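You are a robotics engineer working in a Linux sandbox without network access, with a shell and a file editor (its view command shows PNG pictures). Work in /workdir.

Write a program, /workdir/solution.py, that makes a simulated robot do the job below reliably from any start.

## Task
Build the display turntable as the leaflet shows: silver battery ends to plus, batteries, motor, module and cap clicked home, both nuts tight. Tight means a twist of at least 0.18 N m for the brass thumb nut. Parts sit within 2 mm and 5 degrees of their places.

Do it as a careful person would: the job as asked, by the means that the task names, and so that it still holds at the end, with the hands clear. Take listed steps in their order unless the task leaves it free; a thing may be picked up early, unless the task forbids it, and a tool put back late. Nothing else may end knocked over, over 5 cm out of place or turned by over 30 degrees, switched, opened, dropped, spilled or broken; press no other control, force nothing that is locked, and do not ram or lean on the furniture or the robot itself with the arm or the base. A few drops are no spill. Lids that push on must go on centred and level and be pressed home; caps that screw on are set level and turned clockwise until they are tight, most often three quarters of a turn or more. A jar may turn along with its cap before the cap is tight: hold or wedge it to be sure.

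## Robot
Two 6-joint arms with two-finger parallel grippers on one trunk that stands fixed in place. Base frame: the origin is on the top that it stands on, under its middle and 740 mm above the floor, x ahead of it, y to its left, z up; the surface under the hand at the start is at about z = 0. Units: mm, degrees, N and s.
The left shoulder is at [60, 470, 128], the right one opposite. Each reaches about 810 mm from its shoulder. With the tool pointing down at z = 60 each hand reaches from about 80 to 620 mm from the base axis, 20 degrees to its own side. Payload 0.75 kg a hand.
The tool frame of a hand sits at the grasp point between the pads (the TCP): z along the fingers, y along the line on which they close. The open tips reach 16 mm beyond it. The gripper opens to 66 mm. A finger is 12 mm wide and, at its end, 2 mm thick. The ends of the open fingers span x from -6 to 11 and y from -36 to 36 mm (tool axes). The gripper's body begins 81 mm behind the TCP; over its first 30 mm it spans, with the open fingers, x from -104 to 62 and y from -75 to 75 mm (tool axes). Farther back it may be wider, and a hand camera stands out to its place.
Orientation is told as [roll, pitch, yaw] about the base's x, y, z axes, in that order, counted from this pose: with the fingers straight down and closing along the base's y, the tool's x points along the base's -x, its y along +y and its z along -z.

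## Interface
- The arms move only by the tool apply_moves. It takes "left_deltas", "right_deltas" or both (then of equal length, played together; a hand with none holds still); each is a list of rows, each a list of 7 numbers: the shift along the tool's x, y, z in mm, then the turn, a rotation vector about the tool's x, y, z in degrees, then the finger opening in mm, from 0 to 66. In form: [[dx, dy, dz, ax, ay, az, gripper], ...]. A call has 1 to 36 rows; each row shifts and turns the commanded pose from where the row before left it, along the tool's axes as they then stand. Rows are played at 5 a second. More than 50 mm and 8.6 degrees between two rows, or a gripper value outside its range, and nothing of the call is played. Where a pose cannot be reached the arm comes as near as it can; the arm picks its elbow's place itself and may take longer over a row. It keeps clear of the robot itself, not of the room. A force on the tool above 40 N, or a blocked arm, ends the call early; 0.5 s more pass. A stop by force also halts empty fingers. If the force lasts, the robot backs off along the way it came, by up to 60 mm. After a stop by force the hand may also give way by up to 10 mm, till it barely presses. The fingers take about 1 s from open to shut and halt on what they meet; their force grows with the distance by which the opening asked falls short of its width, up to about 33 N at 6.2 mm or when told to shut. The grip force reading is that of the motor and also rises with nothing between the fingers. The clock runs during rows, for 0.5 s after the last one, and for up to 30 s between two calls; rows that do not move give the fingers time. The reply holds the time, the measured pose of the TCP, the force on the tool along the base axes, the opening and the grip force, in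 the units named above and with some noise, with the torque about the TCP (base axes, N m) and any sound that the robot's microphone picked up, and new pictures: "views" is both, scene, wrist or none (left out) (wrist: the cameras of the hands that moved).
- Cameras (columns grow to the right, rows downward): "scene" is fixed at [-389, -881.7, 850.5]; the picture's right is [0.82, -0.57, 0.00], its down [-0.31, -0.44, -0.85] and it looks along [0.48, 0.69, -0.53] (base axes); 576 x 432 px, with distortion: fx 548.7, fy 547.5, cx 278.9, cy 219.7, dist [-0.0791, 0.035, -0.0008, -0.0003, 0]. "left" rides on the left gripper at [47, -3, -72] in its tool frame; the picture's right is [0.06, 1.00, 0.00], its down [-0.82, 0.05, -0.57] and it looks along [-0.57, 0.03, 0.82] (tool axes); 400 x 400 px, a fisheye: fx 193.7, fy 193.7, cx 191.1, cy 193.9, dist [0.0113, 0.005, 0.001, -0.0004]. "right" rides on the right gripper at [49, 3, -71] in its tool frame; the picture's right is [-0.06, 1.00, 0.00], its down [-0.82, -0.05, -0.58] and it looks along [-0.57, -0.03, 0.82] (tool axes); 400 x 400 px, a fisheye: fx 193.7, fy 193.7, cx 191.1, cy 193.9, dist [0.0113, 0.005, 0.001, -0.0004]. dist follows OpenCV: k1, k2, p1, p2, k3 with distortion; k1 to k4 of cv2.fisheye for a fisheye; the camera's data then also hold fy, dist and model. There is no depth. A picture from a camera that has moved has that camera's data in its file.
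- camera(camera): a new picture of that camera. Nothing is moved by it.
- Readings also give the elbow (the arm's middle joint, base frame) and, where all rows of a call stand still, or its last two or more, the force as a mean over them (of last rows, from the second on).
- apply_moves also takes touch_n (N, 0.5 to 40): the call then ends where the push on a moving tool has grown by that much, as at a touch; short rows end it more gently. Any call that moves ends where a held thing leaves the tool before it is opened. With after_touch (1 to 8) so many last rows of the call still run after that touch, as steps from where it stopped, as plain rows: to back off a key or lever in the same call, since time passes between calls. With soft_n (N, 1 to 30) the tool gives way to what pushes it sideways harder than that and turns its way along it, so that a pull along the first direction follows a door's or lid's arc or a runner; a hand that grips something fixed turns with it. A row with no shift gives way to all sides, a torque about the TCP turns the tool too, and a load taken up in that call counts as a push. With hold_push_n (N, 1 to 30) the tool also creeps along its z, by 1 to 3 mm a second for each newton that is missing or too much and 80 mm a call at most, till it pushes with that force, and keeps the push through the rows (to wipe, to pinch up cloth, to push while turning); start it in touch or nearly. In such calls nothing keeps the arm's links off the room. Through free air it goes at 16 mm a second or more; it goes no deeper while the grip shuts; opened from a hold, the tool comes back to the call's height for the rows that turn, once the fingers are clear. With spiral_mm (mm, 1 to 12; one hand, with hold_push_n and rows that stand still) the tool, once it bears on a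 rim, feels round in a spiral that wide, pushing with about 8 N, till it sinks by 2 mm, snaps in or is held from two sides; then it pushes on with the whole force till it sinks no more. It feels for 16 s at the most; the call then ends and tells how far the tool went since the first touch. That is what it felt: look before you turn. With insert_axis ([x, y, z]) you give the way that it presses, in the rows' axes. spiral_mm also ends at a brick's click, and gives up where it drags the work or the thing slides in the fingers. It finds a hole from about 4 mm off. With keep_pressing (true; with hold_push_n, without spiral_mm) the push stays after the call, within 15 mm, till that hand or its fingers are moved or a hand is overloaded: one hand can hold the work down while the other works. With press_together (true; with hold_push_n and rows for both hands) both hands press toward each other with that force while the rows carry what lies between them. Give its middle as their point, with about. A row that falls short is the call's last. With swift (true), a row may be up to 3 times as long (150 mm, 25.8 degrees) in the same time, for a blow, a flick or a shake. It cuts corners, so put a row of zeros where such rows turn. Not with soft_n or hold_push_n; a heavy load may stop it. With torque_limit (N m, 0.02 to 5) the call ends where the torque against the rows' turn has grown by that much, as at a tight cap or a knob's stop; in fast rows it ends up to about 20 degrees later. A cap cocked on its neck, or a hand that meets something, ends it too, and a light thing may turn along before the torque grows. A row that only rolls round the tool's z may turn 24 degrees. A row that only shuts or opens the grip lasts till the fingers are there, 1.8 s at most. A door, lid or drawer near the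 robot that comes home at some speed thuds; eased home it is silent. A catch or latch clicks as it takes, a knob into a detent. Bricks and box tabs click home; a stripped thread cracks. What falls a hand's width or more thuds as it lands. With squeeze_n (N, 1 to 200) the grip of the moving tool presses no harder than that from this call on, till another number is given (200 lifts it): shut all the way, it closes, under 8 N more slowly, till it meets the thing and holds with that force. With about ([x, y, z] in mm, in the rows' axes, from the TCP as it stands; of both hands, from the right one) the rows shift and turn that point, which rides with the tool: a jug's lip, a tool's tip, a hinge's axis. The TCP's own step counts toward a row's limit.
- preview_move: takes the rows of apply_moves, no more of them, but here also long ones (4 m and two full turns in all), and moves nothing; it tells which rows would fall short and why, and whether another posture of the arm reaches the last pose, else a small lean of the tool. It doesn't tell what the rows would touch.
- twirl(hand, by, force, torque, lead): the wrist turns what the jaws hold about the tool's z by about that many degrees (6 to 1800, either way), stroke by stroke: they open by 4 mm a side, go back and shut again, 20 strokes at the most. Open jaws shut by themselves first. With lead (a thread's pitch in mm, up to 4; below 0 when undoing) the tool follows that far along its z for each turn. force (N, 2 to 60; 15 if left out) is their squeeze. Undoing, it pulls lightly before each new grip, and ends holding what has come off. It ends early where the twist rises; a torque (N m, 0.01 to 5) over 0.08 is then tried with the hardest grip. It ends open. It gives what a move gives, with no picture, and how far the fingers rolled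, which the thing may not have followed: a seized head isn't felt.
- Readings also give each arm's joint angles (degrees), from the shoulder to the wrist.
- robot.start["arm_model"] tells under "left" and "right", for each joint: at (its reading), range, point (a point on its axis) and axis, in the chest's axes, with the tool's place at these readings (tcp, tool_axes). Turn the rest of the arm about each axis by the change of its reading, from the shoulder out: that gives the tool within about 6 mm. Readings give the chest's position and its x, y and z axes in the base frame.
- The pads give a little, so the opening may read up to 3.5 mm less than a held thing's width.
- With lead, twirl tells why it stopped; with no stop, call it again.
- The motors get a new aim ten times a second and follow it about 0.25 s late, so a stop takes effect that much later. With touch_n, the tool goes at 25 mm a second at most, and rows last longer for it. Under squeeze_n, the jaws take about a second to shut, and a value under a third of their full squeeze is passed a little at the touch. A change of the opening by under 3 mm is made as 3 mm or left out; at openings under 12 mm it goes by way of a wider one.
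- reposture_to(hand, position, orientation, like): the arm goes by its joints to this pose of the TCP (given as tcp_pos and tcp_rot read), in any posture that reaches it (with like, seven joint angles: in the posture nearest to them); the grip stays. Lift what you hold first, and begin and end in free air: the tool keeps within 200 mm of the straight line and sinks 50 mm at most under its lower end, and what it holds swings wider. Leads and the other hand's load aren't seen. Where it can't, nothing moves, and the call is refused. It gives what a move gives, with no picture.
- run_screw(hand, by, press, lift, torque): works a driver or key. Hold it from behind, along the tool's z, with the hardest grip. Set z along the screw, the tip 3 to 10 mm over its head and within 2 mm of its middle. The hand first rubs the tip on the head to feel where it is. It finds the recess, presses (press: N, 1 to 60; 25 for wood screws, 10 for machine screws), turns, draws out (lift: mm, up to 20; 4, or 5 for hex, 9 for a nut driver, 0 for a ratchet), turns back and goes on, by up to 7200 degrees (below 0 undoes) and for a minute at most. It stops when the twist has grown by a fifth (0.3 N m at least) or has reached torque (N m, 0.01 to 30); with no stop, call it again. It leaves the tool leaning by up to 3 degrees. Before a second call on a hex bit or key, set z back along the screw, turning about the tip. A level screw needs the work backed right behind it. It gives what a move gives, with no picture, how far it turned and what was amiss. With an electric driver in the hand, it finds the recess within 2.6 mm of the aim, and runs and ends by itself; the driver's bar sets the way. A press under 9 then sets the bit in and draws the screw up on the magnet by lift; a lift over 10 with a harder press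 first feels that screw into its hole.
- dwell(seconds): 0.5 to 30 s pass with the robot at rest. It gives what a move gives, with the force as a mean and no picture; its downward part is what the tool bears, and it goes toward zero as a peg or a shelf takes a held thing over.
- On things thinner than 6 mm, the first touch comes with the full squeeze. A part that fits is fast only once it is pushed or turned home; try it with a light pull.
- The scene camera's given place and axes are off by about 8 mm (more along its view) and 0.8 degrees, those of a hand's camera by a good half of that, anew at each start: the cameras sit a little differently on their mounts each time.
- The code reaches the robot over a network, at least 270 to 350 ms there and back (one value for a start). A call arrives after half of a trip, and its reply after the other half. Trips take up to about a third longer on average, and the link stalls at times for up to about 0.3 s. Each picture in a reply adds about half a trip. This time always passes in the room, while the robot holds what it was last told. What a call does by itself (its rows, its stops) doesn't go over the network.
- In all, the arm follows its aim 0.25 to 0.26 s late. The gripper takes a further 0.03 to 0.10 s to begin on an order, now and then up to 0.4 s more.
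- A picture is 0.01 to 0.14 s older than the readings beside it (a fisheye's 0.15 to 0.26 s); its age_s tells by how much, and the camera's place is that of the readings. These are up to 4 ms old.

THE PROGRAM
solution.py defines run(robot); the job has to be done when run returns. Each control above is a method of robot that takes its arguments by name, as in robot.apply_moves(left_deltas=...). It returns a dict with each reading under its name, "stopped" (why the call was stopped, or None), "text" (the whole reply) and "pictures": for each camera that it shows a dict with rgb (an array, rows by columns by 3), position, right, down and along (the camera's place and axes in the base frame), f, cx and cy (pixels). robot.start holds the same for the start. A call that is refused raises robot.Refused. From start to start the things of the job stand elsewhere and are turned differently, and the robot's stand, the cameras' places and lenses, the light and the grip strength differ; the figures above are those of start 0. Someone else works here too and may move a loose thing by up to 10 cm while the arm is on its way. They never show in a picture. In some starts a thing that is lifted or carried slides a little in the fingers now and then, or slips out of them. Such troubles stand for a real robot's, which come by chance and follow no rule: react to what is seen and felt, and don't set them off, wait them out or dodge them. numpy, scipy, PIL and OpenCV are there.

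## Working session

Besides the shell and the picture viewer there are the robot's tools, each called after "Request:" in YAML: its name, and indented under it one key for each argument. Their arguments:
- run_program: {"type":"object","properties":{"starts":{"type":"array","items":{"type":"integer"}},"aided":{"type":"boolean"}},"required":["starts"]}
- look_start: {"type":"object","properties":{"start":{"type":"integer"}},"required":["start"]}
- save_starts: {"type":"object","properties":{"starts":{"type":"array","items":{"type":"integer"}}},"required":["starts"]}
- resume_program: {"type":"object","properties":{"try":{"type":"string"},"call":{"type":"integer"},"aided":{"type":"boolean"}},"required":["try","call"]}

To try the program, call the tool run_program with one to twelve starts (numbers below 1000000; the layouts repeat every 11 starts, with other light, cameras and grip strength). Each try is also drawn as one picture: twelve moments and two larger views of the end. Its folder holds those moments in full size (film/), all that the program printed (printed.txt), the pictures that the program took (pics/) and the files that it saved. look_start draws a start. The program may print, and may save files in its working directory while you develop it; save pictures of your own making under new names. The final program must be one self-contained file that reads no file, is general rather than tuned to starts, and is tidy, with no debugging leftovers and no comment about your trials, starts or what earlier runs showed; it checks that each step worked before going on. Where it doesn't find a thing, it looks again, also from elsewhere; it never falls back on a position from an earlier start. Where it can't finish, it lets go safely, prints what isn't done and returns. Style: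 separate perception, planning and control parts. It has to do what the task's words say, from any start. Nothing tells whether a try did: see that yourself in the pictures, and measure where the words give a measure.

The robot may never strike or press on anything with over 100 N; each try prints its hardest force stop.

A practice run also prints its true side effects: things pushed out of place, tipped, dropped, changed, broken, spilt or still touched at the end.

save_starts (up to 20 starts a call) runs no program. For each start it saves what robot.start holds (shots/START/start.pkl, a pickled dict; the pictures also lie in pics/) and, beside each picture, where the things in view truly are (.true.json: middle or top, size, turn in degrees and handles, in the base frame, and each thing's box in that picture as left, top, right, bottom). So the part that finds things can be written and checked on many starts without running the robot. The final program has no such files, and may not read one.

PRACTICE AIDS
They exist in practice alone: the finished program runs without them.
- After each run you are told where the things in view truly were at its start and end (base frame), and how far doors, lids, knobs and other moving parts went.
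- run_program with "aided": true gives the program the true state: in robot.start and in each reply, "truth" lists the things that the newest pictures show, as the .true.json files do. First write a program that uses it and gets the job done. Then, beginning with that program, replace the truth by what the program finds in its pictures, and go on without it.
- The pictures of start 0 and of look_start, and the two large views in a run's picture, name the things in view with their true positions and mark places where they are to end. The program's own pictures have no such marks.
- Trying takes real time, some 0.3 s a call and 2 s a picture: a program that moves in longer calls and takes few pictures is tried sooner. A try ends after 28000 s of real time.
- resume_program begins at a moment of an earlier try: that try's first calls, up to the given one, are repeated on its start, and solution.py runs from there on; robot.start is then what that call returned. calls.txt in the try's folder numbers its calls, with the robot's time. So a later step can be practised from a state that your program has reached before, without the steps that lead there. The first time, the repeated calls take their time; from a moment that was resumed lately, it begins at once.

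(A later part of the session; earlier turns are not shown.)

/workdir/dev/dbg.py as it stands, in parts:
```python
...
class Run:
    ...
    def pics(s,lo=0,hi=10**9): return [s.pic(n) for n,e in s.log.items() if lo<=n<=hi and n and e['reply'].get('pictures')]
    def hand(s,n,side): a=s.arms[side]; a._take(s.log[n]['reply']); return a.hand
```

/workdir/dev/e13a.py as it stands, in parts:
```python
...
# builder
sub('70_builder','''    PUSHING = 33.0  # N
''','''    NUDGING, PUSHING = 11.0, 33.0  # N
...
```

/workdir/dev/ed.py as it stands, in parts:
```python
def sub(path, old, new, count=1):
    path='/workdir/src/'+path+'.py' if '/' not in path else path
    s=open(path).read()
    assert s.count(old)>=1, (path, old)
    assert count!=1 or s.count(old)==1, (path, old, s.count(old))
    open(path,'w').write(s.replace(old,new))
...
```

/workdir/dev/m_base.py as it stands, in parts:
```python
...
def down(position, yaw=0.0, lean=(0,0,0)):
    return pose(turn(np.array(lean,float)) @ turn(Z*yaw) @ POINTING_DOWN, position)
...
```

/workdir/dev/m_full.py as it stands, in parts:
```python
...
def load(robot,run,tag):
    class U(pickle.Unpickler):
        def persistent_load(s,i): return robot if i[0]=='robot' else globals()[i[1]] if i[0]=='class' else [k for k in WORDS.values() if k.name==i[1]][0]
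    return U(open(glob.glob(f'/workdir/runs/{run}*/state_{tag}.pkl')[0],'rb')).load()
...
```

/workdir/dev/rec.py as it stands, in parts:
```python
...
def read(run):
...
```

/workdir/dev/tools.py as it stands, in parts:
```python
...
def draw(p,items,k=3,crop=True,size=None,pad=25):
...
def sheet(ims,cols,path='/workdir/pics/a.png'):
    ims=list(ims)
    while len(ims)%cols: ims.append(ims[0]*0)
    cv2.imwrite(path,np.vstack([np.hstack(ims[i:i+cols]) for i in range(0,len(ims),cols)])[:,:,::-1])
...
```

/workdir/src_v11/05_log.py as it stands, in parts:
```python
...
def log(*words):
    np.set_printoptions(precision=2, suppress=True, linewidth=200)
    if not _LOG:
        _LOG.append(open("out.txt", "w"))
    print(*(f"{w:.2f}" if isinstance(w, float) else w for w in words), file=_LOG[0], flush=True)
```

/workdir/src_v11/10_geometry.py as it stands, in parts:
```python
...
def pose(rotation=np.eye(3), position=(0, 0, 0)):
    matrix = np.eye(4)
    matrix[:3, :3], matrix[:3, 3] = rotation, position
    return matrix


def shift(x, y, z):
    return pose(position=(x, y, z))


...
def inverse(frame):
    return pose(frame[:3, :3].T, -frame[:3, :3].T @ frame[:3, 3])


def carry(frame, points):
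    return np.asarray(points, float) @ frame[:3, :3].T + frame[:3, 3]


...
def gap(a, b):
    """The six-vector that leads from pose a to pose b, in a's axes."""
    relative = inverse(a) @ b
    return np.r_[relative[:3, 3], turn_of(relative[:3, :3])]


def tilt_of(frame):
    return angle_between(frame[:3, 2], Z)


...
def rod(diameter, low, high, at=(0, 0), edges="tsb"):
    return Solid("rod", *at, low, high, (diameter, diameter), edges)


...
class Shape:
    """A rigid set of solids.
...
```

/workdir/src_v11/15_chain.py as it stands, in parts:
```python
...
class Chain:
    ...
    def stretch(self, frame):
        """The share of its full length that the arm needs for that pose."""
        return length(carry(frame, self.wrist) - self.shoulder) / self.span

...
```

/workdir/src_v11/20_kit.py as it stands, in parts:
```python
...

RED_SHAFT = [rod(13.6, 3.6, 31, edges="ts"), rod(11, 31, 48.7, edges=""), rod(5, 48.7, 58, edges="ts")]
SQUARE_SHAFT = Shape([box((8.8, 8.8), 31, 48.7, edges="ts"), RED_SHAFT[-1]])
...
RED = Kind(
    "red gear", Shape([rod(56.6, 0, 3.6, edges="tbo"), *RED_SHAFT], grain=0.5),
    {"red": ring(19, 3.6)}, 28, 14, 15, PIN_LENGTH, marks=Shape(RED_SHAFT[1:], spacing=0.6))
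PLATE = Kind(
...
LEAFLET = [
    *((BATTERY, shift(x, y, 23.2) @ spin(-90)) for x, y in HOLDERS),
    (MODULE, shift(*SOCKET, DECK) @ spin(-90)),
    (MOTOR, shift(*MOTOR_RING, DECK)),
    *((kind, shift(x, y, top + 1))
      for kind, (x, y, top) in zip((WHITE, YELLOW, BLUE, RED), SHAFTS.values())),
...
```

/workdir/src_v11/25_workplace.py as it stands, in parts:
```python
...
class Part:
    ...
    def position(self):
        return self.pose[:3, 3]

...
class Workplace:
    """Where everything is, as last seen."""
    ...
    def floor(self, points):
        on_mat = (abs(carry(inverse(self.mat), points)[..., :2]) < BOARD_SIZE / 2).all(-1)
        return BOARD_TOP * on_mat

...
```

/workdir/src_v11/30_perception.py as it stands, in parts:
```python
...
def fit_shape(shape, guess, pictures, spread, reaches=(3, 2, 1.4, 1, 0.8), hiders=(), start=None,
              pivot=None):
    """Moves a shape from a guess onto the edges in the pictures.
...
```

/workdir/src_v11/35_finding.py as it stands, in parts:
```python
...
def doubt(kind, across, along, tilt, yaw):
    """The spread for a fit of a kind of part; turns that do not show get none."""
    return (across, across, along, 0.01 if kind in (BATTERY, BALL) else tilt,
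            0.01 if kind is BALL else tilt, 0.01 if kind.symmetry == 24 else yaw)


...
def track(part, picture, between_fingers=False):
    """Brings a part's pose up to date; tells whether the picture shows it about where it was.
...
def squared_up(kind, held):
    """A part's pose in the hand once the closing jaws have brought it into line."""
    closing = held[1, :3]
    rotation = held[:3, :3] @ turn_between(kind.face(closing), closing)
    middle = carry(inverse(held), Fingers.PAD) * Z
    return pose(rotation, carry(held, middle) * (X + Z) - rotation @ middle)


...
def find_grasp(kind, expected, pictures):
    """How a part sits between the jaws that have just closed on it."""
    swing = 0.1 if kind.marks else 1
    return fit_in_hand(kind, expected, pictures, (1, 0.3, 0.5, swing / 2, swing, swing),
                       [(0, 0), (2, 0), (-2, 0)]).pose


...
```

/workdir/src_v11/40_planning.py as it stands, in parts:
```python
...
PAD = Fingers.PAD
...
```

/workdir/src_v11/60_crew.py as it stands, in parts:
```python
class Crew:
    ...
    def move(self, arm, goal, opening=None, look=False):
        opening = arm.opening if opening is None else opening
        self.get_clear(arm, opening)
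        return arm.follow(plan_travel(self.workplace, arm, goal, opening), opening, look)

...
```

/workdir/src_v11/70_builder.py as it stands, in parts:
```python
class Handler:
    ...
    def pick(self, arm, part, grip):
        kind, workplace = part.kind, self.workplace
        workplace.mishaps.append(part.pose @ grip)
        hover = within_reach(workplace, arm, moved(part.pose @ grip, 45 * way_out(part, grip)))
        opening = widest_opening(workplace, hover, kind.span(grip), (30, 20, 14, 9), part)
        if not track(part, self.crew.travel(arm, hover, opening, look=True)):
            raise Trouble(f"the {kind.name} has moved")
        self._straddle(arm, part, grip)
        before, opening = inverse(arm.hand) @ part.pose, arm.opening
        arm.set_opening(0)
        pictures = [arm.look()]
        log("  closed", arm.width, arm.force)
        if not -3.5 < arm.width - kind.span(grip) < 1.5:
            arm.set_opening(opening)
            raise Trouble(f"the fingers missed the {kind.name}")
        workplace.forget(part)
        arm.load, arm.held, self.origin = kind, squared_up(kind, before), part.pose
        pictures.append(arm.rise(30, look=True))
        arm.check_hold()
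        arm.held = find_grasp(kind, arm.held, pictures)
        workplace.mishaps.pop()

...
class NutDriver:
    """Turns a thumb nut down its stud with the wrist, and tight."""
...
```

```bash
cd /workdir; for f in runs/03[689]_*; do awk -v f=$f '/^STEP/{if(n>1&&k!="ball")print f,k,s; k=$3; n=0; s=""} /^  down/{n++; s=s" "$2} /ERR/{split($0,a,"|"); split(a[2],b," "); s=s" (x"b[4]" y"b[5]" z"b[3]")"} /TROUBLE/{s=s" T"} /SLID/{s=s" S"}' $f/out.txt; done | cut -c6-260
```

```text
036_start22 white  (x0.74 y-0.32 z-0.49) 14.09 (x0.33 y0.60 z-0.02) 14.72 (x0.43 y0.09 z0.05) 15.13 (x0.70 y-0.01 z0.02) -0.19
036_start22 red  (x1.07 y0.62 z-0.24) 14.50 (x0.47 y0.26 z-0.53) -0.54
036_start22 platter  17.14 17.14 18.52 18.62 16.73 17.43 16.72 18.43 T 16.43 16.52 16.23 16.40 16.43 18.12 16.42 16.45 T 16.18 16.19 16.10 16.16 16.07 17.77 15.95 16.68 T 15.82 15.85 15.63 16.01 15.93 15.94 15.74 15.77 T 0.64
036_start23 white  14.56 13.79 13.83 -0.73
036_start23 platter  (x0.18 y-1.74 z-0.82) 15.66 (x0.27 y-1.57 z-0.47) 0.42
036_start24 nut  (x-1.63 y-0.12 z-2.27) 8.55 (x-2.41 y-0.47 z-2.72) 4.67
036_start25 blue  (x0.39 y-0.46 z-1.21) 13.90 (x0.25 y-0.80 z-0.83) -0.71
036_start27 white  (x-0.18 y-0.57 z-1.20) 13.52 (x0.46 y-0.20 z-0.78) -0.90
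036_start27 blue  (x-0.25 y0.16 z-1.01) 13.16 (x-0.49 y0.32 z-0.78) -1.03
036_start27 red  (x0.80 y0.40 z-0.76) 14.47 (x0.65 y0.28 z-0.35) 15.05 (x1.15 y0.06 z-0.28) 15.73 (x1.12 y0.35 z-0.63) -0.04
036_start27 nut  (x-0.73 y-0.40 z-1.75) 8.77 (x-1.52 y-0.84 z-2.18) 5.07
036_start28 white  T T 14.54 -0.01
036_start28 blue  12.99 -1.00
036_start29 white  14.62 14.23 15.48 14.70 14.42 -0.55
036_start29 yellow  12.78 -2.07
036_start30 white  15.62 0.58
036_start31 top  (x-0.73 y-0.22 z-0.37) 13.55 (x-0.81 y-0.10 z0.06) 0.34
036_start32 red  14.67 0.01
038_start33 white  (x0.69 y0.33 z-0.84) 14.14 (x-0.29 y-0.16 z-0.63) -0.78
038_start33 blue  14.67 14.54 15.73 -0.27
038_start34 white  (x0.74 y-0.38 z-0.35) 13.55 (x0.48 y-0.23 z-0.66) 14.27 (x0.92 y-0.07 z-0.77) 14.59 (x0.07 y-0.46 z-0.42) 13.84 (x0.91 y0.19 z-0.68) 14.68 (x0.30 y0.65 z-0.58) -0.60
038_start35 white  (x0.48 y0.15 z-0.74) 14.98 (x0.10 y0.22 z-0.58) -0.88
038_start35 yellow  (x0.55 y0.48 z-0.57) 14.36 (x0.49 y0.30 z-1.33) -0.35
038_start35 blue  (x-0.12 y0.25 z-1.35) 12.98 (x-0.35 y-0.16 z-1.09) -1.36
038_start36 red  (x0.05 y-0.18 z-1.21) 14.23 (x0.98 y-0.47 z-0.07) -0.60
038_start39 nut  (x-0.22 y-0.14 z-0.86) 9.08 (x3.57 y0.63 z-0.92) 6.02
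038_start40 white  13.44 15.17 14.40 -0.69
038_start41 nut  (x-0.74 y-0.29 z-1.98) 8.73 (x0.34 y-1.11 z-2.09) 5.12
038_start41 nut  (x-1.86 y-0.65 z-2.57) 8.34 (x-0.22 y0.10 z-1.55) 5.46
038_start42 nut  (x0.27 y1.17 z-0.83) 9.73 S (x-1.32 y0.23 z-2.66) (x-1.44 y1.26 z-2.72) 4.15
038_start43 nut  8.69 8.38 8.35 7.96 T (x-0.30 y-1.15 z-1.33) 21.32 (x-0.43 y-0.56 z-0.72) 6.39
039_start45 red  12.76 12.91 12.94 12.79 12.35 12.49 12.62 12.65 T S 9.20 8.89 -4.09
039_start48 red  (x1.73 y-0.04 z0.28) 16.01 (x1.69 y-0.89 z-0.01) 16.36 (x2.09 y-1.21 z0.88) 16.61 (x2.85 y-0.89 z0.53) 0.54
039_start49 yellow  (x0.78 y-0.22 z0.30) 14.95 (x0.67 y-0.04 z-0.18) 0.19
039_start49 red  (x0.56 y0.25 z-0.72) 14.19 (x0.30 y-0.31 z-0.30) 14.39 (x1.25 y-0.39 z-0.62) 15.31 (x0.63 y-0.09 z-0.73) -0.22
039_start50 module  (x-0.00 y-0.07 z-1.12) 5.86 (x-0.15 y-0.45 z-0.92) 4.92
039_start50 red  (x1.48 y0.19 z0.20) 15.50 (x1.75 y0.53 z-0.20) 0.37
039_start51 white  (x0.14 y-0.28 z-1.28) 13.88 (x0.34 y-0.28 z-0.52) -0.27
039_start52 blue  (x-0.51 y-0.28 z-1.63) 12.30 (x-0.38 y-0.56 z-1.95) -1.78
039_start53 white  (x-0.67 y-0.75 z-1.93) 20.58 (x-1.00 y-0.43 z-2.52) -1.61
039_start54 module  T 5.23 3.81
039_start55 module  (x-0.89 y0.40 z-1.66) 6.14 (x-0.64 y0.50 z-1.79) 4.49
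```

```bash
cd /workdir/dev; cat > t_n48.py <<'E'
from dbg import *
import sys
R=Run('039_start48',655,700)
w=R.w(10); a=R.arms['right']; foot=carry(w.chassis,LEAFLET[10][1][:3,3])
np.set_printoptions(precision=2,suppress=True,linewidth=200)
for n,e in R.log.items():
    rows=e['args'].get('right_deltas') if 'args' in e else None
    if rows is None: print(n,e['name'],list(e)); continue
    h=R.hand(n,'right'); r=np.array(rows)
    print(n,len(rows),r[:,:6].sum(0),r[-1,6],'|',carry(h,NutDriver.GRIP)-foot,a.joints,a.force,round(a.chain.stretch(h),3))
E
python3 t_n48.py | cut -c1-220
```

```text
655 2 [-0.2  0.2  2.5  0.   0.   0. ] 40.0 | [-0.47 -0.64  7.94] [  55.3    40.74   51.32    1.93   86.12 -148.56] [ 6.8 10.6  1.2] 0.938
656 2 [1.2 1.9 1.3 0.  0.  0. ] 40.0 | [-0.34 -0.53  7.44] [  55.31   40.7    51.49    1.88   85.9  -148.55] [6.6 9.8 1.4] 0.937
657 2 [0.2 0.3 1.2 0.  0.  0. ] 40.0 | [-0.05 -0.63  7.04] [  55.28   40.73   51.51    1.88   85.85 -148.58] [ 6.3 10.2  1.3] 0.937
658 4 [-1.   -1.4  10.6  -0.8  -1.3   0.09] 40.0 | [ 0.06 -0.41  5.44] [  55.26   41.16   51.03    1.95   86.21 -148.6 ] [2.  2.5 2.3] 0.939
659 2 [0. 0. 0. 0. 0. 0.] 0.0 | [-1.19 -0.94  4.57] [  55.34   41.25   51.04    1.94   86.47 -148.61] [-4.46 -6.19  0.58] 0.939
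660 2 [-2.   -0.2  -0.3  -0.18  0.13 -0.1 ] 0.0 | [-1.19 -0.84  4.57] [  55.35   41.27   51.      1.94   86.49 -148.6 ] [3.9 5.9 6.3] 0.939
661 15 [  0.     0.     0.     0.     0.   300.02] 0.0 | [-0.14 -1.42  3.2 ] [ 55.34  41.    51.76   1.65  85.7  151.08] [7.2 9.3 4. ] 0.937
662 3 [ 1.9   2.   -6.4  -0.95  1.05 -0.38] 35.0 | [ 0.43 -2.39  2.34] [ 55.35  40.96  52.     1.38  85.58 151.1 ] [ 0.57  0.69 -1.  ] 0.936
663 15 [   0.      0.      0.      0.      0.   -300.02] 35.0 | [ 1.06 -1.73  1.83] [  55.35   40.97   52.06    1.31   85.28 -148.4 ] [4.4 5.4 1. ] 0.936
664 4 [-0.8   0.9   7.5  -0.25 -1.47  0.41] 35.0 | [-0.62  0.08  4.15] [  55.36   41.1    51.39    1.9    85.83 -148.7 ] [ 0.  -0.2  2.5] 0.938
665 4 [-0.1   0.    0.    0.    0.   -0.03] 35.0 | [-0.32  0.    2.87] [  55.38   41.36   51.16    1.79   85.99 -148.78] [2.2 2.6 2.8] 0.938
666 4 [ 0.    0.    0.    0.    0.   -0.12] 35.0 | [-1.23 -1.36  2.4 ] [  55.34   41.49   51.02    1.88   86.54 -148.9 ] [-5.8 -7.8 -1.5] 0.939
667 2 [0. 0. 0. 0. 0. 0.] 0.0 | [-0.7  -0.69  2.28] [  55.34   41.49   51.03    1.86   86.3  -148.91] [2.16 3.3  5.01] 0.939
668 2 [-1.4  -0.1   1.3  -0.29  0.1  -0.17] 0.0 | [-0.66 -0.53  2.27] [  55.36   41.29   51.4     1.84   85.91 -148.9 ] [6.4 9.9 8.2] 0.938
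669 15 [  0.     0.     0.     0.     0.   300.02] 0.0 | [-0.26 -1.    1.32] [ 55.41  41.31  51.54   1.56  85.79 150.66] [-1.7 -5.2 -0.1] 0.937
670 3 [ 2.1   1.4  -7.   -0.91  0.95 -0.58] 35.0 | [ 0.09 -2.2   1.47] [ 55.41  41.31  51.53   1.32  86.02 150.87] [-2.48 -4.43 -2.27] 0.937
671 15 [   0.      0.      0.      0.      0.   -300.02] 35.0 | [ 0.83 -0.53  0.13] [  55.43   41.27   51.86    1.33   85.2  -148.92] [4.5 6.5 0.1] 0.936
672 4 [-1.    1.4   6.5  -0.08 -1.36  0.4 ] 35.0 | [-1.71 -0.13  2.36] [  55.41   41.26   51.43    1.99   85.95 -149.15] [1.6 3.2 2. ] 0.938
673 4 [0.   0.   0.   0.   0.   0.07] 35.0 | [-1.7  -0.91  1.69] [  55.42   41.3    51.5     1.87   86.04 -149.24] [-2.5 -4.1  0.1] 0.937
674 4 [ 0.    0.   -0.1   0.    0.   -0.14] 35.0 | [-1.53  0.62  3.04] [  55.41   41.41   51.04    2.07   86.15 -149.26] [1.  0.8 1.2] 0.939
675 2 [0. 0. 0. 0. 0. 0.] 0.0 | [-0.4  -0.74  2.27] [  55.3    41.39   51.22    1.9    86.09 -149.36] [2.89 4.29 4.59] 0.938
676 2 [-1.2   0.    0.5  -0.19  0.18 -0.15] 0.0 | [-0.36 -0.68  2.26] [  55.3    41.17   51.63    1.89   85.68 -149.37] [7.5 9.7 7.9] 0.937
677 15 [  0.     0.     0.     0.     0.   300.02] 0.0 | [-0.34 -0.74  1.3 ] [ 55.43  41.13  51.87   1.59  85.43 150.16] [4.5 6.  3.6] 0.936
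678 3 [ 2.3   1.   -6.9  -0.98  1.01 -0.67] 35.0 | [ 0.41 -1.7   1.74] [ 55.38  41.15  51.76   1.4   85.65 150.23] [1.12 0.82 0.12] 0.937
679 15 [   0.      0.      0.      0.      0.   -300.02] 35.0 | [-0.08 -2.91 -0.13] [  55.41   41.03   52.34    1.24   85.38 -149.43] [-4.9 -7.  -2.5] 0.935
680 4 [-1.    1.6   7.2  -0.19 -1.53  0.35] 35.0 | [-0.54  1.14  1.45] [  55.44   41.5    51.18    1.84   85.72 -149.52] [2.7 3.5 2.2] 0.938
681 4 [-0.2   0.2   0.    0.    0.    0.19] 35.0 | [-1.55 -0.1  -0.43] [  55.41   41.51   51.51    1.96   85.77 -149.56] [3.2 6.6 2.6] 0.937
682 4 [-0.3   0.2  -0.1   0.    0.    0.01] 35.0 | [-2.01 -0.66 -3.73] [  55.4    41.47   52.22    2.01   85.19 -149.6 ] [4.4 7.5 3.2] 0.935
683 2 [0. 0. 0. 0. 0. 0.] 0.0 | [-3.25 -2.14 -3.68] [  55.44   41.47   52.23    1.96   85.69 -149.53] [-4.17 -6.15  0.19] 0.935
684 2 [-4.1   0.1   6.   -0.5  -0.46 -0.15] 0.0 | [-3.21 -1.98 -3.79] [  55.46   41.27   52.6     1.94   85.28 -149.53] [5.4 8.2 6. ] 0.934
685 15 [  0.     0.     0.     0.     0.   300.02] 0.0 | [-2.68 -6.7  -4.8 ] [ 55.19  41.26  52.81   1.81  85.99 150.01] [ -9.2 -13.3   0.3] 0.933
686 3 [-1.9   2.   -7.1  -0.39  0.28 -0.27] 35.0 | [-1.15 -5.61 -5.1 ] [ 55.22  41.36  52.69   1.56  85.64 150.05] [2.34 2.77 0.2 ] 0.934
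687 15 [   0.      0.      0.      0.      0.   -300.02] 35.0 | [ 20.05 -16.65  -3.93] [  53.11   41.24   52.69    0.56   84.87 -149.29] [ 6.2  1.2 -3.9] 0.934
688 4 [ 2.6  -2.4   1.7   0.44 -0.04  0.05] 35.0 | [-2.28  0.03  0.47] [  55.52   41.23   51.86    1.86   85.54 -149.75] [2.2 4.6 2.9] 0.936
689 4 [ 0.5  -0.2   0.1   0.01  0.02  0.15] 35.0 | [-0.93  0.62  1.24] [  55.37   41.47   51.28    2.04   85.79 -150.01] [3.3 3.7 3.1] 0.938
690 4 [-0.1   0.1  -0.1   0.    0.   -0.18] 35.0 | [-0.58  0.2   0.86] [  55.37   41.39   51.49    1.91   85.62 -150.01] [2.1 3.3 2.1] 0.937
691 2 [0. 0. 0. 0. 0. 0.] 0.0 | [ 2.81 -1.89  0.29] [  55.06   41.36   51.65    1.63   85.41 -150.01] [3.49 3.2  3.7 ] 0.937
692 3 [ 3.2   0.8  -7.2   0.25  1.52  0.08] 35.0 | [ 2.71 -1.56 -0.92] [  55.07   41.3    52.      1.67   84.99 -149.91] [ 2.62  3.81 -0.5 ] 0.936
693 3 [  1.5   -1.9  -23.     0.67   1.07  -0.09] 35.0 | [ 3.44 -2.69 12.1 ] [  54.99   41.16   49.76    1.54   87.56 -150.01] [ 0.4 -0.5 -3.9] 0.943
694 17 [ -8.6    4.1  -39.1    5.86   1.97  61.33] 66.0 | [-1.73 -6.58 56.65] [ 55.03  31.5   58.59   2.01  80.98 -89.11] [ 7.43 10.04  1.69] 0.914
695 21 [-5.3  -5.5  15.   -0.16 -0.12 85.01] 66.0 | [ 3.    1.24 53.32] [55.11 33.14 56.5   1.93 80.71 -3.9 ] [ -7.15 -11.1   -3.65] 0.921
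696 33 [   2.6     8.3    19.3    -5.99    0.86 -145.25] 40.0 | [-5.16 -8.23 33.37] [  55.29   37.48   52.29    1.88   87.95 -148.21] [0.2 0.  1. ] 0.935
697 4 [-1.3   1.5  13.8  -0.3  -0.49  0.1 ] 40.0 | [-8.06 -7.92 17.7 ] [  55.51   38.06   54.25    2.     86.17 -148.54] [3.9 6.9 3. ] 0.929
698 2 [0.9 1.6 2.4 0.  0.  0. ] 40.0 | [-8.41 -8.48 14.6 ] [  55.49   38.02   54.91    2.06   85.64 -148.59] [5.  7.2 1.7] 0.927
699 2 [0.4 0.2 2.5 0.  0.  0. ] 40.0 | [-8.28 -8.47 14.4 ] [  55.5    37.96   55.06    2.01   85.46 -148.58] [-0.6 -0.9  0.9] 0.926
700 2 [-1.1 -2.2  2.6  0.   0.   0. ] 40.0 | [-7.69 -7.69 12.28] [  55.47   37.98   55.43    2.08   84.8  -148.65] [2.4 4.9 2.7] 0.925
```

```bash
cd /workdir/dev; sed -n 1,60p tools.py | cut -c1-200; cat > t_r45.py <<'E'
from dbg import *
R=Run('039_start45',383,420)
ps=R.pics()
for p in ps: print(p.n,p.side,p.hand[:3,3].round(1),[(t['centre'],t['tilt']) for t in p.truth if 'red' in t['name']])
E
python3 t_r45.py
```

```text
from lib import *
import lib, rec, pickle, time
np.set_printoptions(precision=2,suppress=True,linewidth=200)
class Fake:
    def __init__(s,start): s.start=start
def pictures_of(log):
    """arms, [(side, Picture, entry)]"""
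    arms={s:Arm(Fake(log[0]['reply']),s) for s in('left','right')};out=[]
    for e in log:
        r=e['reply']
        if not r or 'left_tcp_pos' not in r: continue
        for s,c in r['pictures'].items():
            if s in arms:
                a=arms[s];a._take(r);out.append((s,Picture(c,a.joints,a.width,a.calibration),e))
    return arms,out
def draw(p,items,k=3,crop=True,size=None,pad=25):
    im=cv2.resize(p.rgb,None,fx=k,fy=k,interpolation=cv2.INTER_CUBIC);U=[]
    for it,col in zip(items,[(255,0,255),(0,255,0),(0,255,255),(255,255,0)]*9):
        sh,fr=it[:2];c=visible_contour(sh,fr,p,it[2] if len(it)>2 else ());uv=p.project(carry(fr,c[0]));U.append(uv)
        for a in uv: cv2.circle(im,tuple(((a+.5)*k-.5).round().astype(int)),1 if k>4 else 0,col,-1)
    if crop and len(U[0]):
        m=(U[0].min(0)+U[0].max(0))/2*k;h=int((np.ptp(U[0],axis=0).max()/2+pad)*k)
        im=cv2.getRectSubPix(im,(2*h,2*h),(float(round(m[0]))+.5,float(round(m[1]))+.5))
    return cv2.resize(im,(size,size),interpolation=cv2.INTER_AREA) if size else im
def sheet(ims,cols,path='/workdir/pics/a.png'):
    ims=list(ims)
    while len(ims)%cols: ims.append(ims[0]*0)
    cv2.imwrite(path,np.vstack([np.hstack(ims[i:i+cols]) for i in range(0,len(ims),cols)])[:,:,::-1])
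def label(im,t):
    im=np.ascontiguousarray(im);cv2.putText(im,t,(2,13),0,.45,(0,0,0),3);cv2.putText(im,t,(2,13),0,.45,(255,255,255),1);return im
def calibrated(run):
    """arms, pictures with the note of their call; calibration redone from 'calib' pictures"""
    import os
    log=rec.read(run);arms,P=pictures_of(log)
    notes={e['n']:e for e in log if e['name'].startswith('note')}
    cache=f'/workdir/dev/cal_{run}.pkl'
    if os.path.exists(cache): vals=pickle.load(open(cache,'rb'))
    else:
        vals={}
        for side,a in arms.items():
            c=a.calibration;ps=[(p,e) for s,p,e in P if s==side]
            f=find_fingers(ps[0][0]);c.add_fingers(ps[0][0],f);c.solve()
            for p,e in ps:
                if notes.get(e['n'],{}).get('name')!='note:calib': continue
                p.locate(c)
                f=(c.chassis_views and search_chassis(p,[c.chassis])) or search_chassis(p,chassis_guesses(p))
                if f: c.add_chassis(p,f);c.solve()
            vals[side]=c.values
        pickle.dump(vals,open(cache,'wb'))
    out=[]
    for s,a in arms.items(): a.calibration.adopt(vals[s])
    for s,p,e in P:
        p.locate(arms[s].calibration);p.side=s;p.n=e['n'];n=notes.get(e['n'],{})
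        p.tag=n.get('name','note:')[5:];p.thing=n.get('args',{}).get('thing');p.truth=e['reply'].get('truth');out.append(p)
    return arms,out
def crop(p,point,mm,size):
    uv=p.project(np.array(point,float));h=mm/length(p.eye-point)*p.focal[0]
    k=size/(2*h);M=np.array([[k,0,size/2-k*uv[0]],[0,k,size/2-k*uv[1]]])
    return cv2.warpAffine(p.rgb,M,(size,size),flags=cv2.INTER_CUBIC)
def uncache(ps):
383 right [178.8 -26.5  64.2] [([182.0, -28.0, 63.0], 1)]
398 left [177.8 -27.2 133.2] [([179.0, -28.0, 29.0], 0)]
399 left [172.8 -35.4 118.6] [([179.0, -28.0, 29.0], 0)]
400 left [174.8 -31.   80.3] [([179.0, -28.0, 29.0], 0)]
410 left [175.6 -27.5  25.9] [([179.0, -28.0, 29.0], 0)]
412 left [175.8 -27.2  24.4] [([179.0, -28.0, 29.0], 0)]
413 left [175.  -27.4  53.5] [([178.0, -28.0, 58.0], 0)]
414 left [358.1 111.4 122.9] [([362.0, 109.0, 125.0], 1)]
```

```bash
cd /workdir/dev; cat > t_r45.py <<'E'
from dbg import *
R=Run('039_start45',383,420)
ps=R.pics(398,414); w=R.w(7)
print(w.chassis[:3,3],[ (t['centre'],t['yaw']) for p in R.pics() for t in p.truth if 'chassis' in t['name']][:1])
g=shift(175.5,-26.4,-3.4)
for sp in (1.5,0.3,0.1):
    f=fit_shape(RED.shape,shift(175,-27,0),ps[:2],(4,4,sp,.3,.3,.01)); print(sp,f.pose[:3,3],f.score,tilt_of(f.pose))
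for p in ps[:4]:
    f=fit_shape(RED.shape,shift(175,-27,0),[p],(4,4,.05,.1,.1,.01)); print(p.n,f.pose[:3,3],f.score)
f=fit_shape(RED.shape,shift(175,-27,0),ps[:2],(4,4,1.5,.3,.3,.01))
sheet([draw(p,[(RED.shape,f.pose)],k=5,size=450,pad=10) for p in ps[:4]],2)
E
python3 t_r45.py
```

```text
[358.13 113.55  -0.29] []
1.5 [175.37 -26.68  -4.26] 0.6107936146906241 0.14199177518049635
0.3 [175.64 -25.93  -0.65] 0.5494235829634424 0.13996405754810165
0.1 [175.71 -25.82  -0.08] 0.5316110290512357 0.11365401619051985
398 [174.72 -24.74  -0.  ] 0.5073494925759532
399 [176.12 -25.66  -0.01] 0.6138030484300742
400 [174.92 -23.82  -0.  ] 0.5081398326142523
410 [175.29 -23.59  -0.01] 0.4653449371699846
```

View /workdir/pics/a.png

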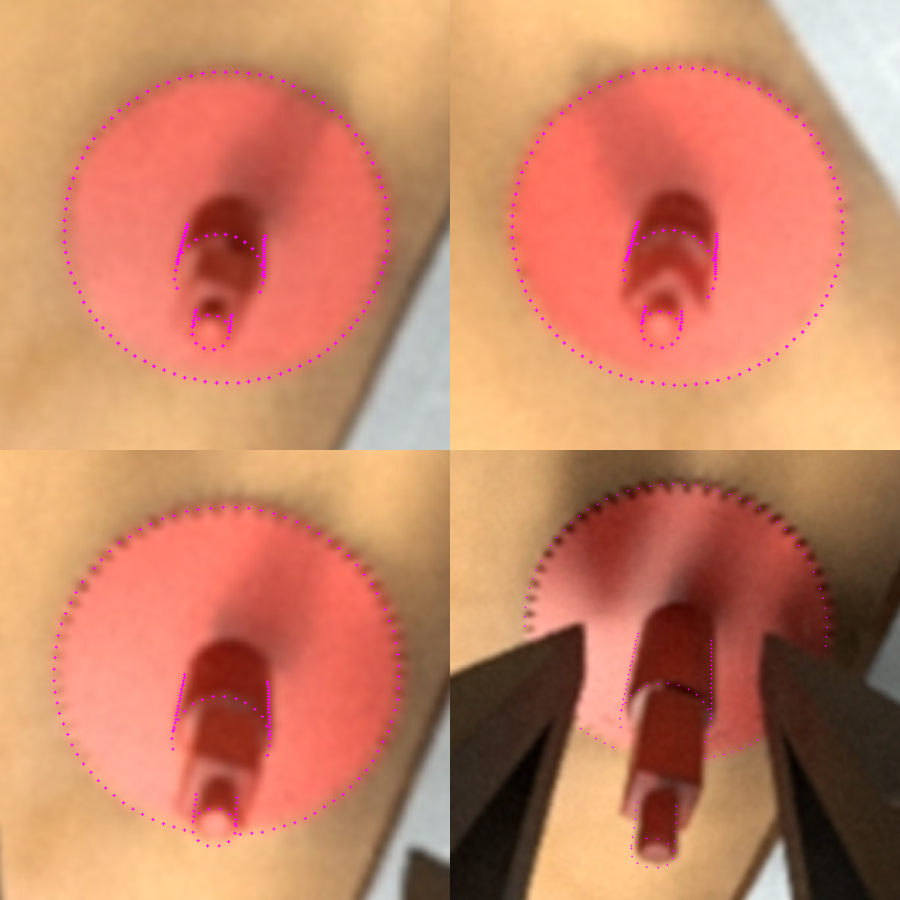

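```bash
cd /workdir/dev; cat > t_red.py <<'E'
from dbg import *
import re,os,dataclasses
cases=[]
if os.path.exists('red_cases.pkl'): cases=pickle.load(open('red_cases.pkl','rb'))
else:
  for f in sorted(glob.glob('/workdir/runs/03[689]_*/out.txt')):
    run=f.split('/')[-2]; on=False; N=None; ok=True; errs=[]; downs=[]
    for l in open(f):
        if l.startswith('STEP'): on=l.split()[1]=='7'; lo=int(l.split('call')[1].split()[0]) if on else None; LO=lo if on else globals().get('LO')
        if not on: continue
        if l.startswith('PLAN') and not downs: N=None; errs=[]
        if 'TROUBLE' in l and downs: break
        if 'SLID' in l: ok=False
        if l.startswith('    pic'):
            if N is None: N=int(l.split()[1]); held=np.array(l.split('[')[1].split(']')[0].split(),float)
            if 'ERR' in l: errs.append([float(x) for x in l.split('|')[1].split()])
        if l.startswith('  down'): downs.append(float(l.split()[1]))
    if N is None or not ok or not downs: continue
    R=Run(run,N-60,N); ps=R.pics(0,N-1)[-6:]
    if len(ps)<6 or len({p.side for p in ps})>1 or ps[3].fingers.opening<20 or ps[4].fingers.opening>16 or ps[1].fingers.opening<60 or ps[2].fingers.opening>60: print('skip',run); continue
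    for p in ps: p.calibration=copy.copy(p.calibration); p.calibration.chassis_views=p.calibration.finger_views=p.calibration.mat_samples=None
    cases.append(dict(run=run,ps=ps,held=held,err=np.mean(errs,0) if errs else None,downs=downs,w=R.w(7).mat))
  pickle.dump(cases,open('red_cases.pkl','wb'))
def pipeline(kind,c):
    ps=c['ps']; w=Workplace(c['w']); spot=carry(ps[3].hand,PAD); 
    g=shift(spot[0],spot[1],w.floor(spot)); 
    part=Part(kind,fit_shape(kind.shape,g,ps[:2],doubt(kind,4,1.5,.3,12),(4,3,2,1.4,1,.8)).pose); z0=part.position[2]-w.floor(spot)
    track(part,ps[2]); track(part,ps[3],True)
    before=squared_up(kind,inverse(ps[3].hand)@part.pose)
    return z0,before[:3,3],find_grasp(kind,before,ps[4:])[:3,3]
lib.log=lambda *a:None
tip=rod(5,48.7,58,edges='ts'); sq=rod(11,31,48.7,edges=''); disc_=rod(56.6,0,3.6,edges='tbo')
V={'old':RED,
 'foot':dataclasses.replace(RED,shape=Shape([disc_,rod(13.6,3.6,31,edges='tsb'),sq,tip],grain=.5),marks=Shape([rod(13.6,3.6,31,edges='b'),sq,tip],spacing=.6)),
 'foot+t':dataclasses.replace(RED,shape=Shape([disc_,rod(13.6,3.6,31,edges='tsb'),sq,tip],grain=.5,swell=.5),marks=Shape([rod(13.6,3.6,31,edges='tsb'),sq,tip],spacing=.6)),
}
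for name,k in V.items():
    out=[]
    for c in cases:
        z0,b,h=pipeline(k,c); d=h-c['held']; db=b-c['held']
        dn=c['downs'][-1] if c['downs'][-1]<8 else c['downs'][0]-14.5
        out.append((z0,dn-d[2],dn-db[2],*( (c['err'][3]+d[0],c['err'][3]+db[0],c['err'][4]+d[1]) if c['err'] is not None else (np.nan,)*3)))
        if c['run'][-2:] in('45','48'): print('   ',c['run'],round(z0,1),b,h,c['held'])
    o=np.array(out); print(name,len(o),'z0,down,down(before),x,x(before),y: mean',np.nanmean(o,0),'sd',np.nanstd(o,0))
E
python3 t_red.py
```

```text
skip 036_start30
    039_start45 -4.3 [-0.27  0.   31.47] [-1.7  -0.22 30.98] [-1.33 -0.19 30.38]
    039_start48 0.1 [ 5.88 -0.   31.54] [ 5.97  0.32 31.65] [ 5.93  0.32 31.72]
old 30 z0,down,down(before),x,x(before),y: mean [-0.13 -1.13 -1.26  0.29  0.61 -0.11] sd [1.75 1.41 1.55 1.27 1.1  0.49]
    039_start45 -4.5 [-0.3   0.   31.74] [-0.17 -0.17 30.15] [-1.33 -0.19 30.38]
    039_start48 -0.2 [ 5.84 -0.   31.71] [ 5.42  0.32 32.2 ] [ 5.93  0.32 31.72]
foot 30 z0,down,down(before),x,x(before),y: mean [-0.25 -1.03 -1.28 -0.05  0.45 -0.13] sd [1.87 1.05 1.48 1.32 1.03 0.51]
    039_start45 -4.5 [-0.31  0.   31.73] [-2.42 -0.38 31.64] [-1.33 -0.19 30.38]
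    039_start48 -0.1 [ 5.88 -0.   31.64] [ 5.4   0.31 32.14] [ 5.93  0.32 31.72]
foot+t 30 z0,down,down(before),x,x(before),y: mean [-0.22 -1.07 -1.25  0.01  0.48 -0.12] sd [1.88 1.02 1.46 1.04 1.03 0.51]
```

```bash
cd /workdir/dev; cat > t_red2.py <<'E'
from dbg import *
cases=pickle.load(open('red_cases.pkl','rb'))
for c in cases:
    ps=c['ps']; d=gap(ps[3].hand,ps[4].hand); dn=c['downs'][-1] if c['downs'][-1]<8 else c['downs'][0]-14.5
    print(c['run'][:3],c['run'][-2:],d,'down',dn,'errx',None if c['err'] is None else round(c['err'][3],1))
E
python3 t_red2.py
```

```text
036 22 [ 0.58  0.15  0.99  0.01  0.2  -0.1 ] down -0.54 errx 0.8
036 23 [ 0.82  0.02  0.56 -0.02  0.3  -0.01] down -2.14 errx None
036 24 [-0.43 -0.81  0.4   0.3  -0.09 -0.09] down 0.69 errx 1.1
036 27 [ 0.38  0.09  0.16  0.    0.1  -0.  ] down -0.04 errx 0.9
036 28 [ 0.17  0.56  0.21 -0.2   0.    0.  ] down 0.53 errx None
036 29 [ 0.22 -0.04  0.2  -0.    0.   -0.  ] down -2.68 errx -2.3
036 31 [ 0.31 -0.07  2.08  0.01 -0.2   0.06] down -2.89 errx -1.8
036 32 [ 0.27 -0.5   0.31  0.32  0.09 -0.09] down 0.01 errx None
038 33 [ 0.29  0.07  0.59  0.11  0.09 -0.1 ] down -0.15 errx None
038 34 [ 0.12 -0.07  0.2   0.   -0.    0.  ] down -1.88 errx None
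038 35 [ 0.37  0.31  0.34 -0.09  0.1   0.1 ] down -0.14 errx 0.8
038 36 [ 0.14 -0.4   0.32  0.1  -0.    0.  ] down -0.6 errx 0.5
038 37 [ 0.39 -0.68  0.57  0.27  0.11 -0.09] down 0.37 errx 0.7
038 38 [ 0.28  0.    1.08 -0.01  0.1  -0.1 ] down -0.5 errx 1.2
038 39 [ 0.07  0.12  0.1   0.   -0.    0.1 ] down 0.21 errx 1.3
038 40 [-0.09 -0.45  0.78  0.2   0.1  -0.1 ] down -3.04 errx None
038 41 [0.48 0.12 0.3  0.   0.   0.  ] down -2.55 errx -1.3
038 42 [ 0.17 -0.89  0.19  0.3  -0.01 -0.1 ] down -0.94 errx -1.0
038 43 [-0.39  0.33  0.45  0.2  -0.21  0.01] down -1.2 errx None
039 44 [-1.51  0.22 -0.01 -0.02 -0.4  -0.  ] down 0.12 errx 1.0
039 45 [ 0.24  0.25  1.53  0.01 -0.2  -0.08] down -1.7400000000000002 errx None
039 47 [-0.07 -0.12  0.76  0.21  0.09  0.01] down -0.62 errx 0.2
039 48 [ 0.22  0.1   0.15 -0.   -0.   -0.  ] down 0.54 errx 2.1
039 49 [ 0.43  0.3   0.05  0.    0.1  -0.  ] down -0.22 errx 0.7
039 50 [-0.1   0.39  0.3  -0.   -0.    0.1 ] down 0.37 errx 1.6
039 51 [ 0.24  0.27  0.3  -0.   -0.   -0.  ] down -1.42 errx -0.2
039 52 [ 0.34 -0.11  0.82  0.01 -0.1   0.  ] down -1.19 errx -0.0
039 53 [ 0.15 -0.18  0.7   0.   -0.    0.01] down -2.19 errx -1.4
039 54 [ 1.91  0.26  1.01 -0.07  0.6  -0.01] down 0.01 errx None
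039 55 [ 0.07  0.54  0.01 -0.31 -0.08  0.1 ] down -0.79 errx None
```

```bash
cd /workdir/dev; sed -i 's/inverse(ps\[3\].hand)@part.pose/inverse(ps[4].hand)@part.pose/' t_red.py; python3 - <<'E'
s=open('t_red.py').read()
s=s.replace("for name,k in V.items():","V['old+foot marks']=dataclasses.replace(RED,marks=V['foot+t'].marks)\nV['no marks']=dataclasses.replace(V['foot+t'],marks=Shape([disc_,rod(13.6,3.6,31,edges='tsb'),sq,tip],grain=.5,spacing=1))\nfor name,k in V.items():").replace("if c['run'][-2:] in('45','48')","if c['run'][-2:] in('45',)")
open('t_red.py','w').write(s)
E
python3 t_red.py
```

```text
    039_start45 -4.3 [-0.4   0.   29.94] [-0.4  -0.16 29.85] [-1.33 -0.19 30.38]
old 30 z0,down,down(before),x,x(before),y: mean [-0.13 -0.78 -0.75  0.63  0.47 -0.09] sd [1.75 1.33 1.43 1.23 1.14 0.48]
    039_start45 -4.5 [-0.43  0.   30.21] [ 0.81 -0.1  29.23] [-1.33 -0.19 30.38]
foot 30 z0,down,down(before),x,x(before),y: mean [-0.25 -0.75 -0.76  0.21  0.32 -0.12] sd [1.87 0.91 1.36 1.07 1.06 0.5 ]
    039_start45 -4.5 [-0.44  0.   30.21] [ 0.31 -0.18 29.56] [-1.33 -0.19 30.38]
foot+t 30 z0,down,down(before),x,x(before),y: mean [-0.22 -0.82 -0.73  0.12  0.35 -0.11] sd [1.88 0.9  1.34 1.   1.06 0.51]
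    039_start45 -4.3 [-0.4   0.   29.94] [ 0.49 -0.16 29.25] [-1.33 -0.19 30.38]
old+foot marks 30 z0,down,down(before),x,x(before),y: mean [-0.13 -0.81 -0.75  0.32  0.47 -0.04] sd [1.75 0.99 1.43 0.96 1.14 0.4 ]
    039_start45 -4.5 [-0.44  0.   30.21] [-0.85 -0.09 30.61] [-1.33 -0.19 30.38]
no marks 30 z0,down,down(before),x,x(before),y: mean [-0.22 -0.59 -0.73  0.37  0.35 -0.12] sd [1.88 1.21 1.34 1.15 1.06 0.5 ]
```

```bash
cd /workdir
cat dev/ed.py; cd dev; python3 - <<'E'
from ed import *
sub('20_kit','RED_SHAFT = [rod(13.6, 3.6, 31, edges="ts"), rod(11, 31, 48.7, edges=""), rod(5, 48.7, 58, edges="ts")]','RED_SHAFT = [rod(13.6, 3.6, 31), rod(11, 31, 48.7, edges=""), rod(5, 48.7, 58, edges="ts")]')
sub('20_kit','marks=Shape(RED_SHAFT[1:], spacing=0.6)','marks=Shape(RED_SHAFT, spacing=0.6)')
sub('70_builder','''        before, opening = inverse(arm.hand) @ part.pose, arm.opening
''','''        opening = arm.opening
''')
sub('70_builder','squared_up(kind, before), part.pose','squared_up(kind, inverse(arm.hand) @ part.pose), part.pose')
E
```

```text
def sub(path, old, new, count=1):
    path='/workdir/src/'+path+'.py' if '/' not in path else path
    s=open(path).read()
    assert s.count(old)>=1, (path, old)
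    assert count!=1 or s.count(old)==1, (path, old, s.count(old))
    open(path,'w').write(s.replace(old,new))
def block(path, start, end, new):
    """replaces from `start` up to (not including) `end`"""
    path='/workdir/src/'+path+'.py' if '/' not in path else path
    s=open(path).read()
    assert s.count(start)==1, (start, s.count(start))
    i=s.index(start); j=len(s) if end is None else s.index(end,i+len(start))
    open(path,'w').write(s[:i]+new+s[j:])
```

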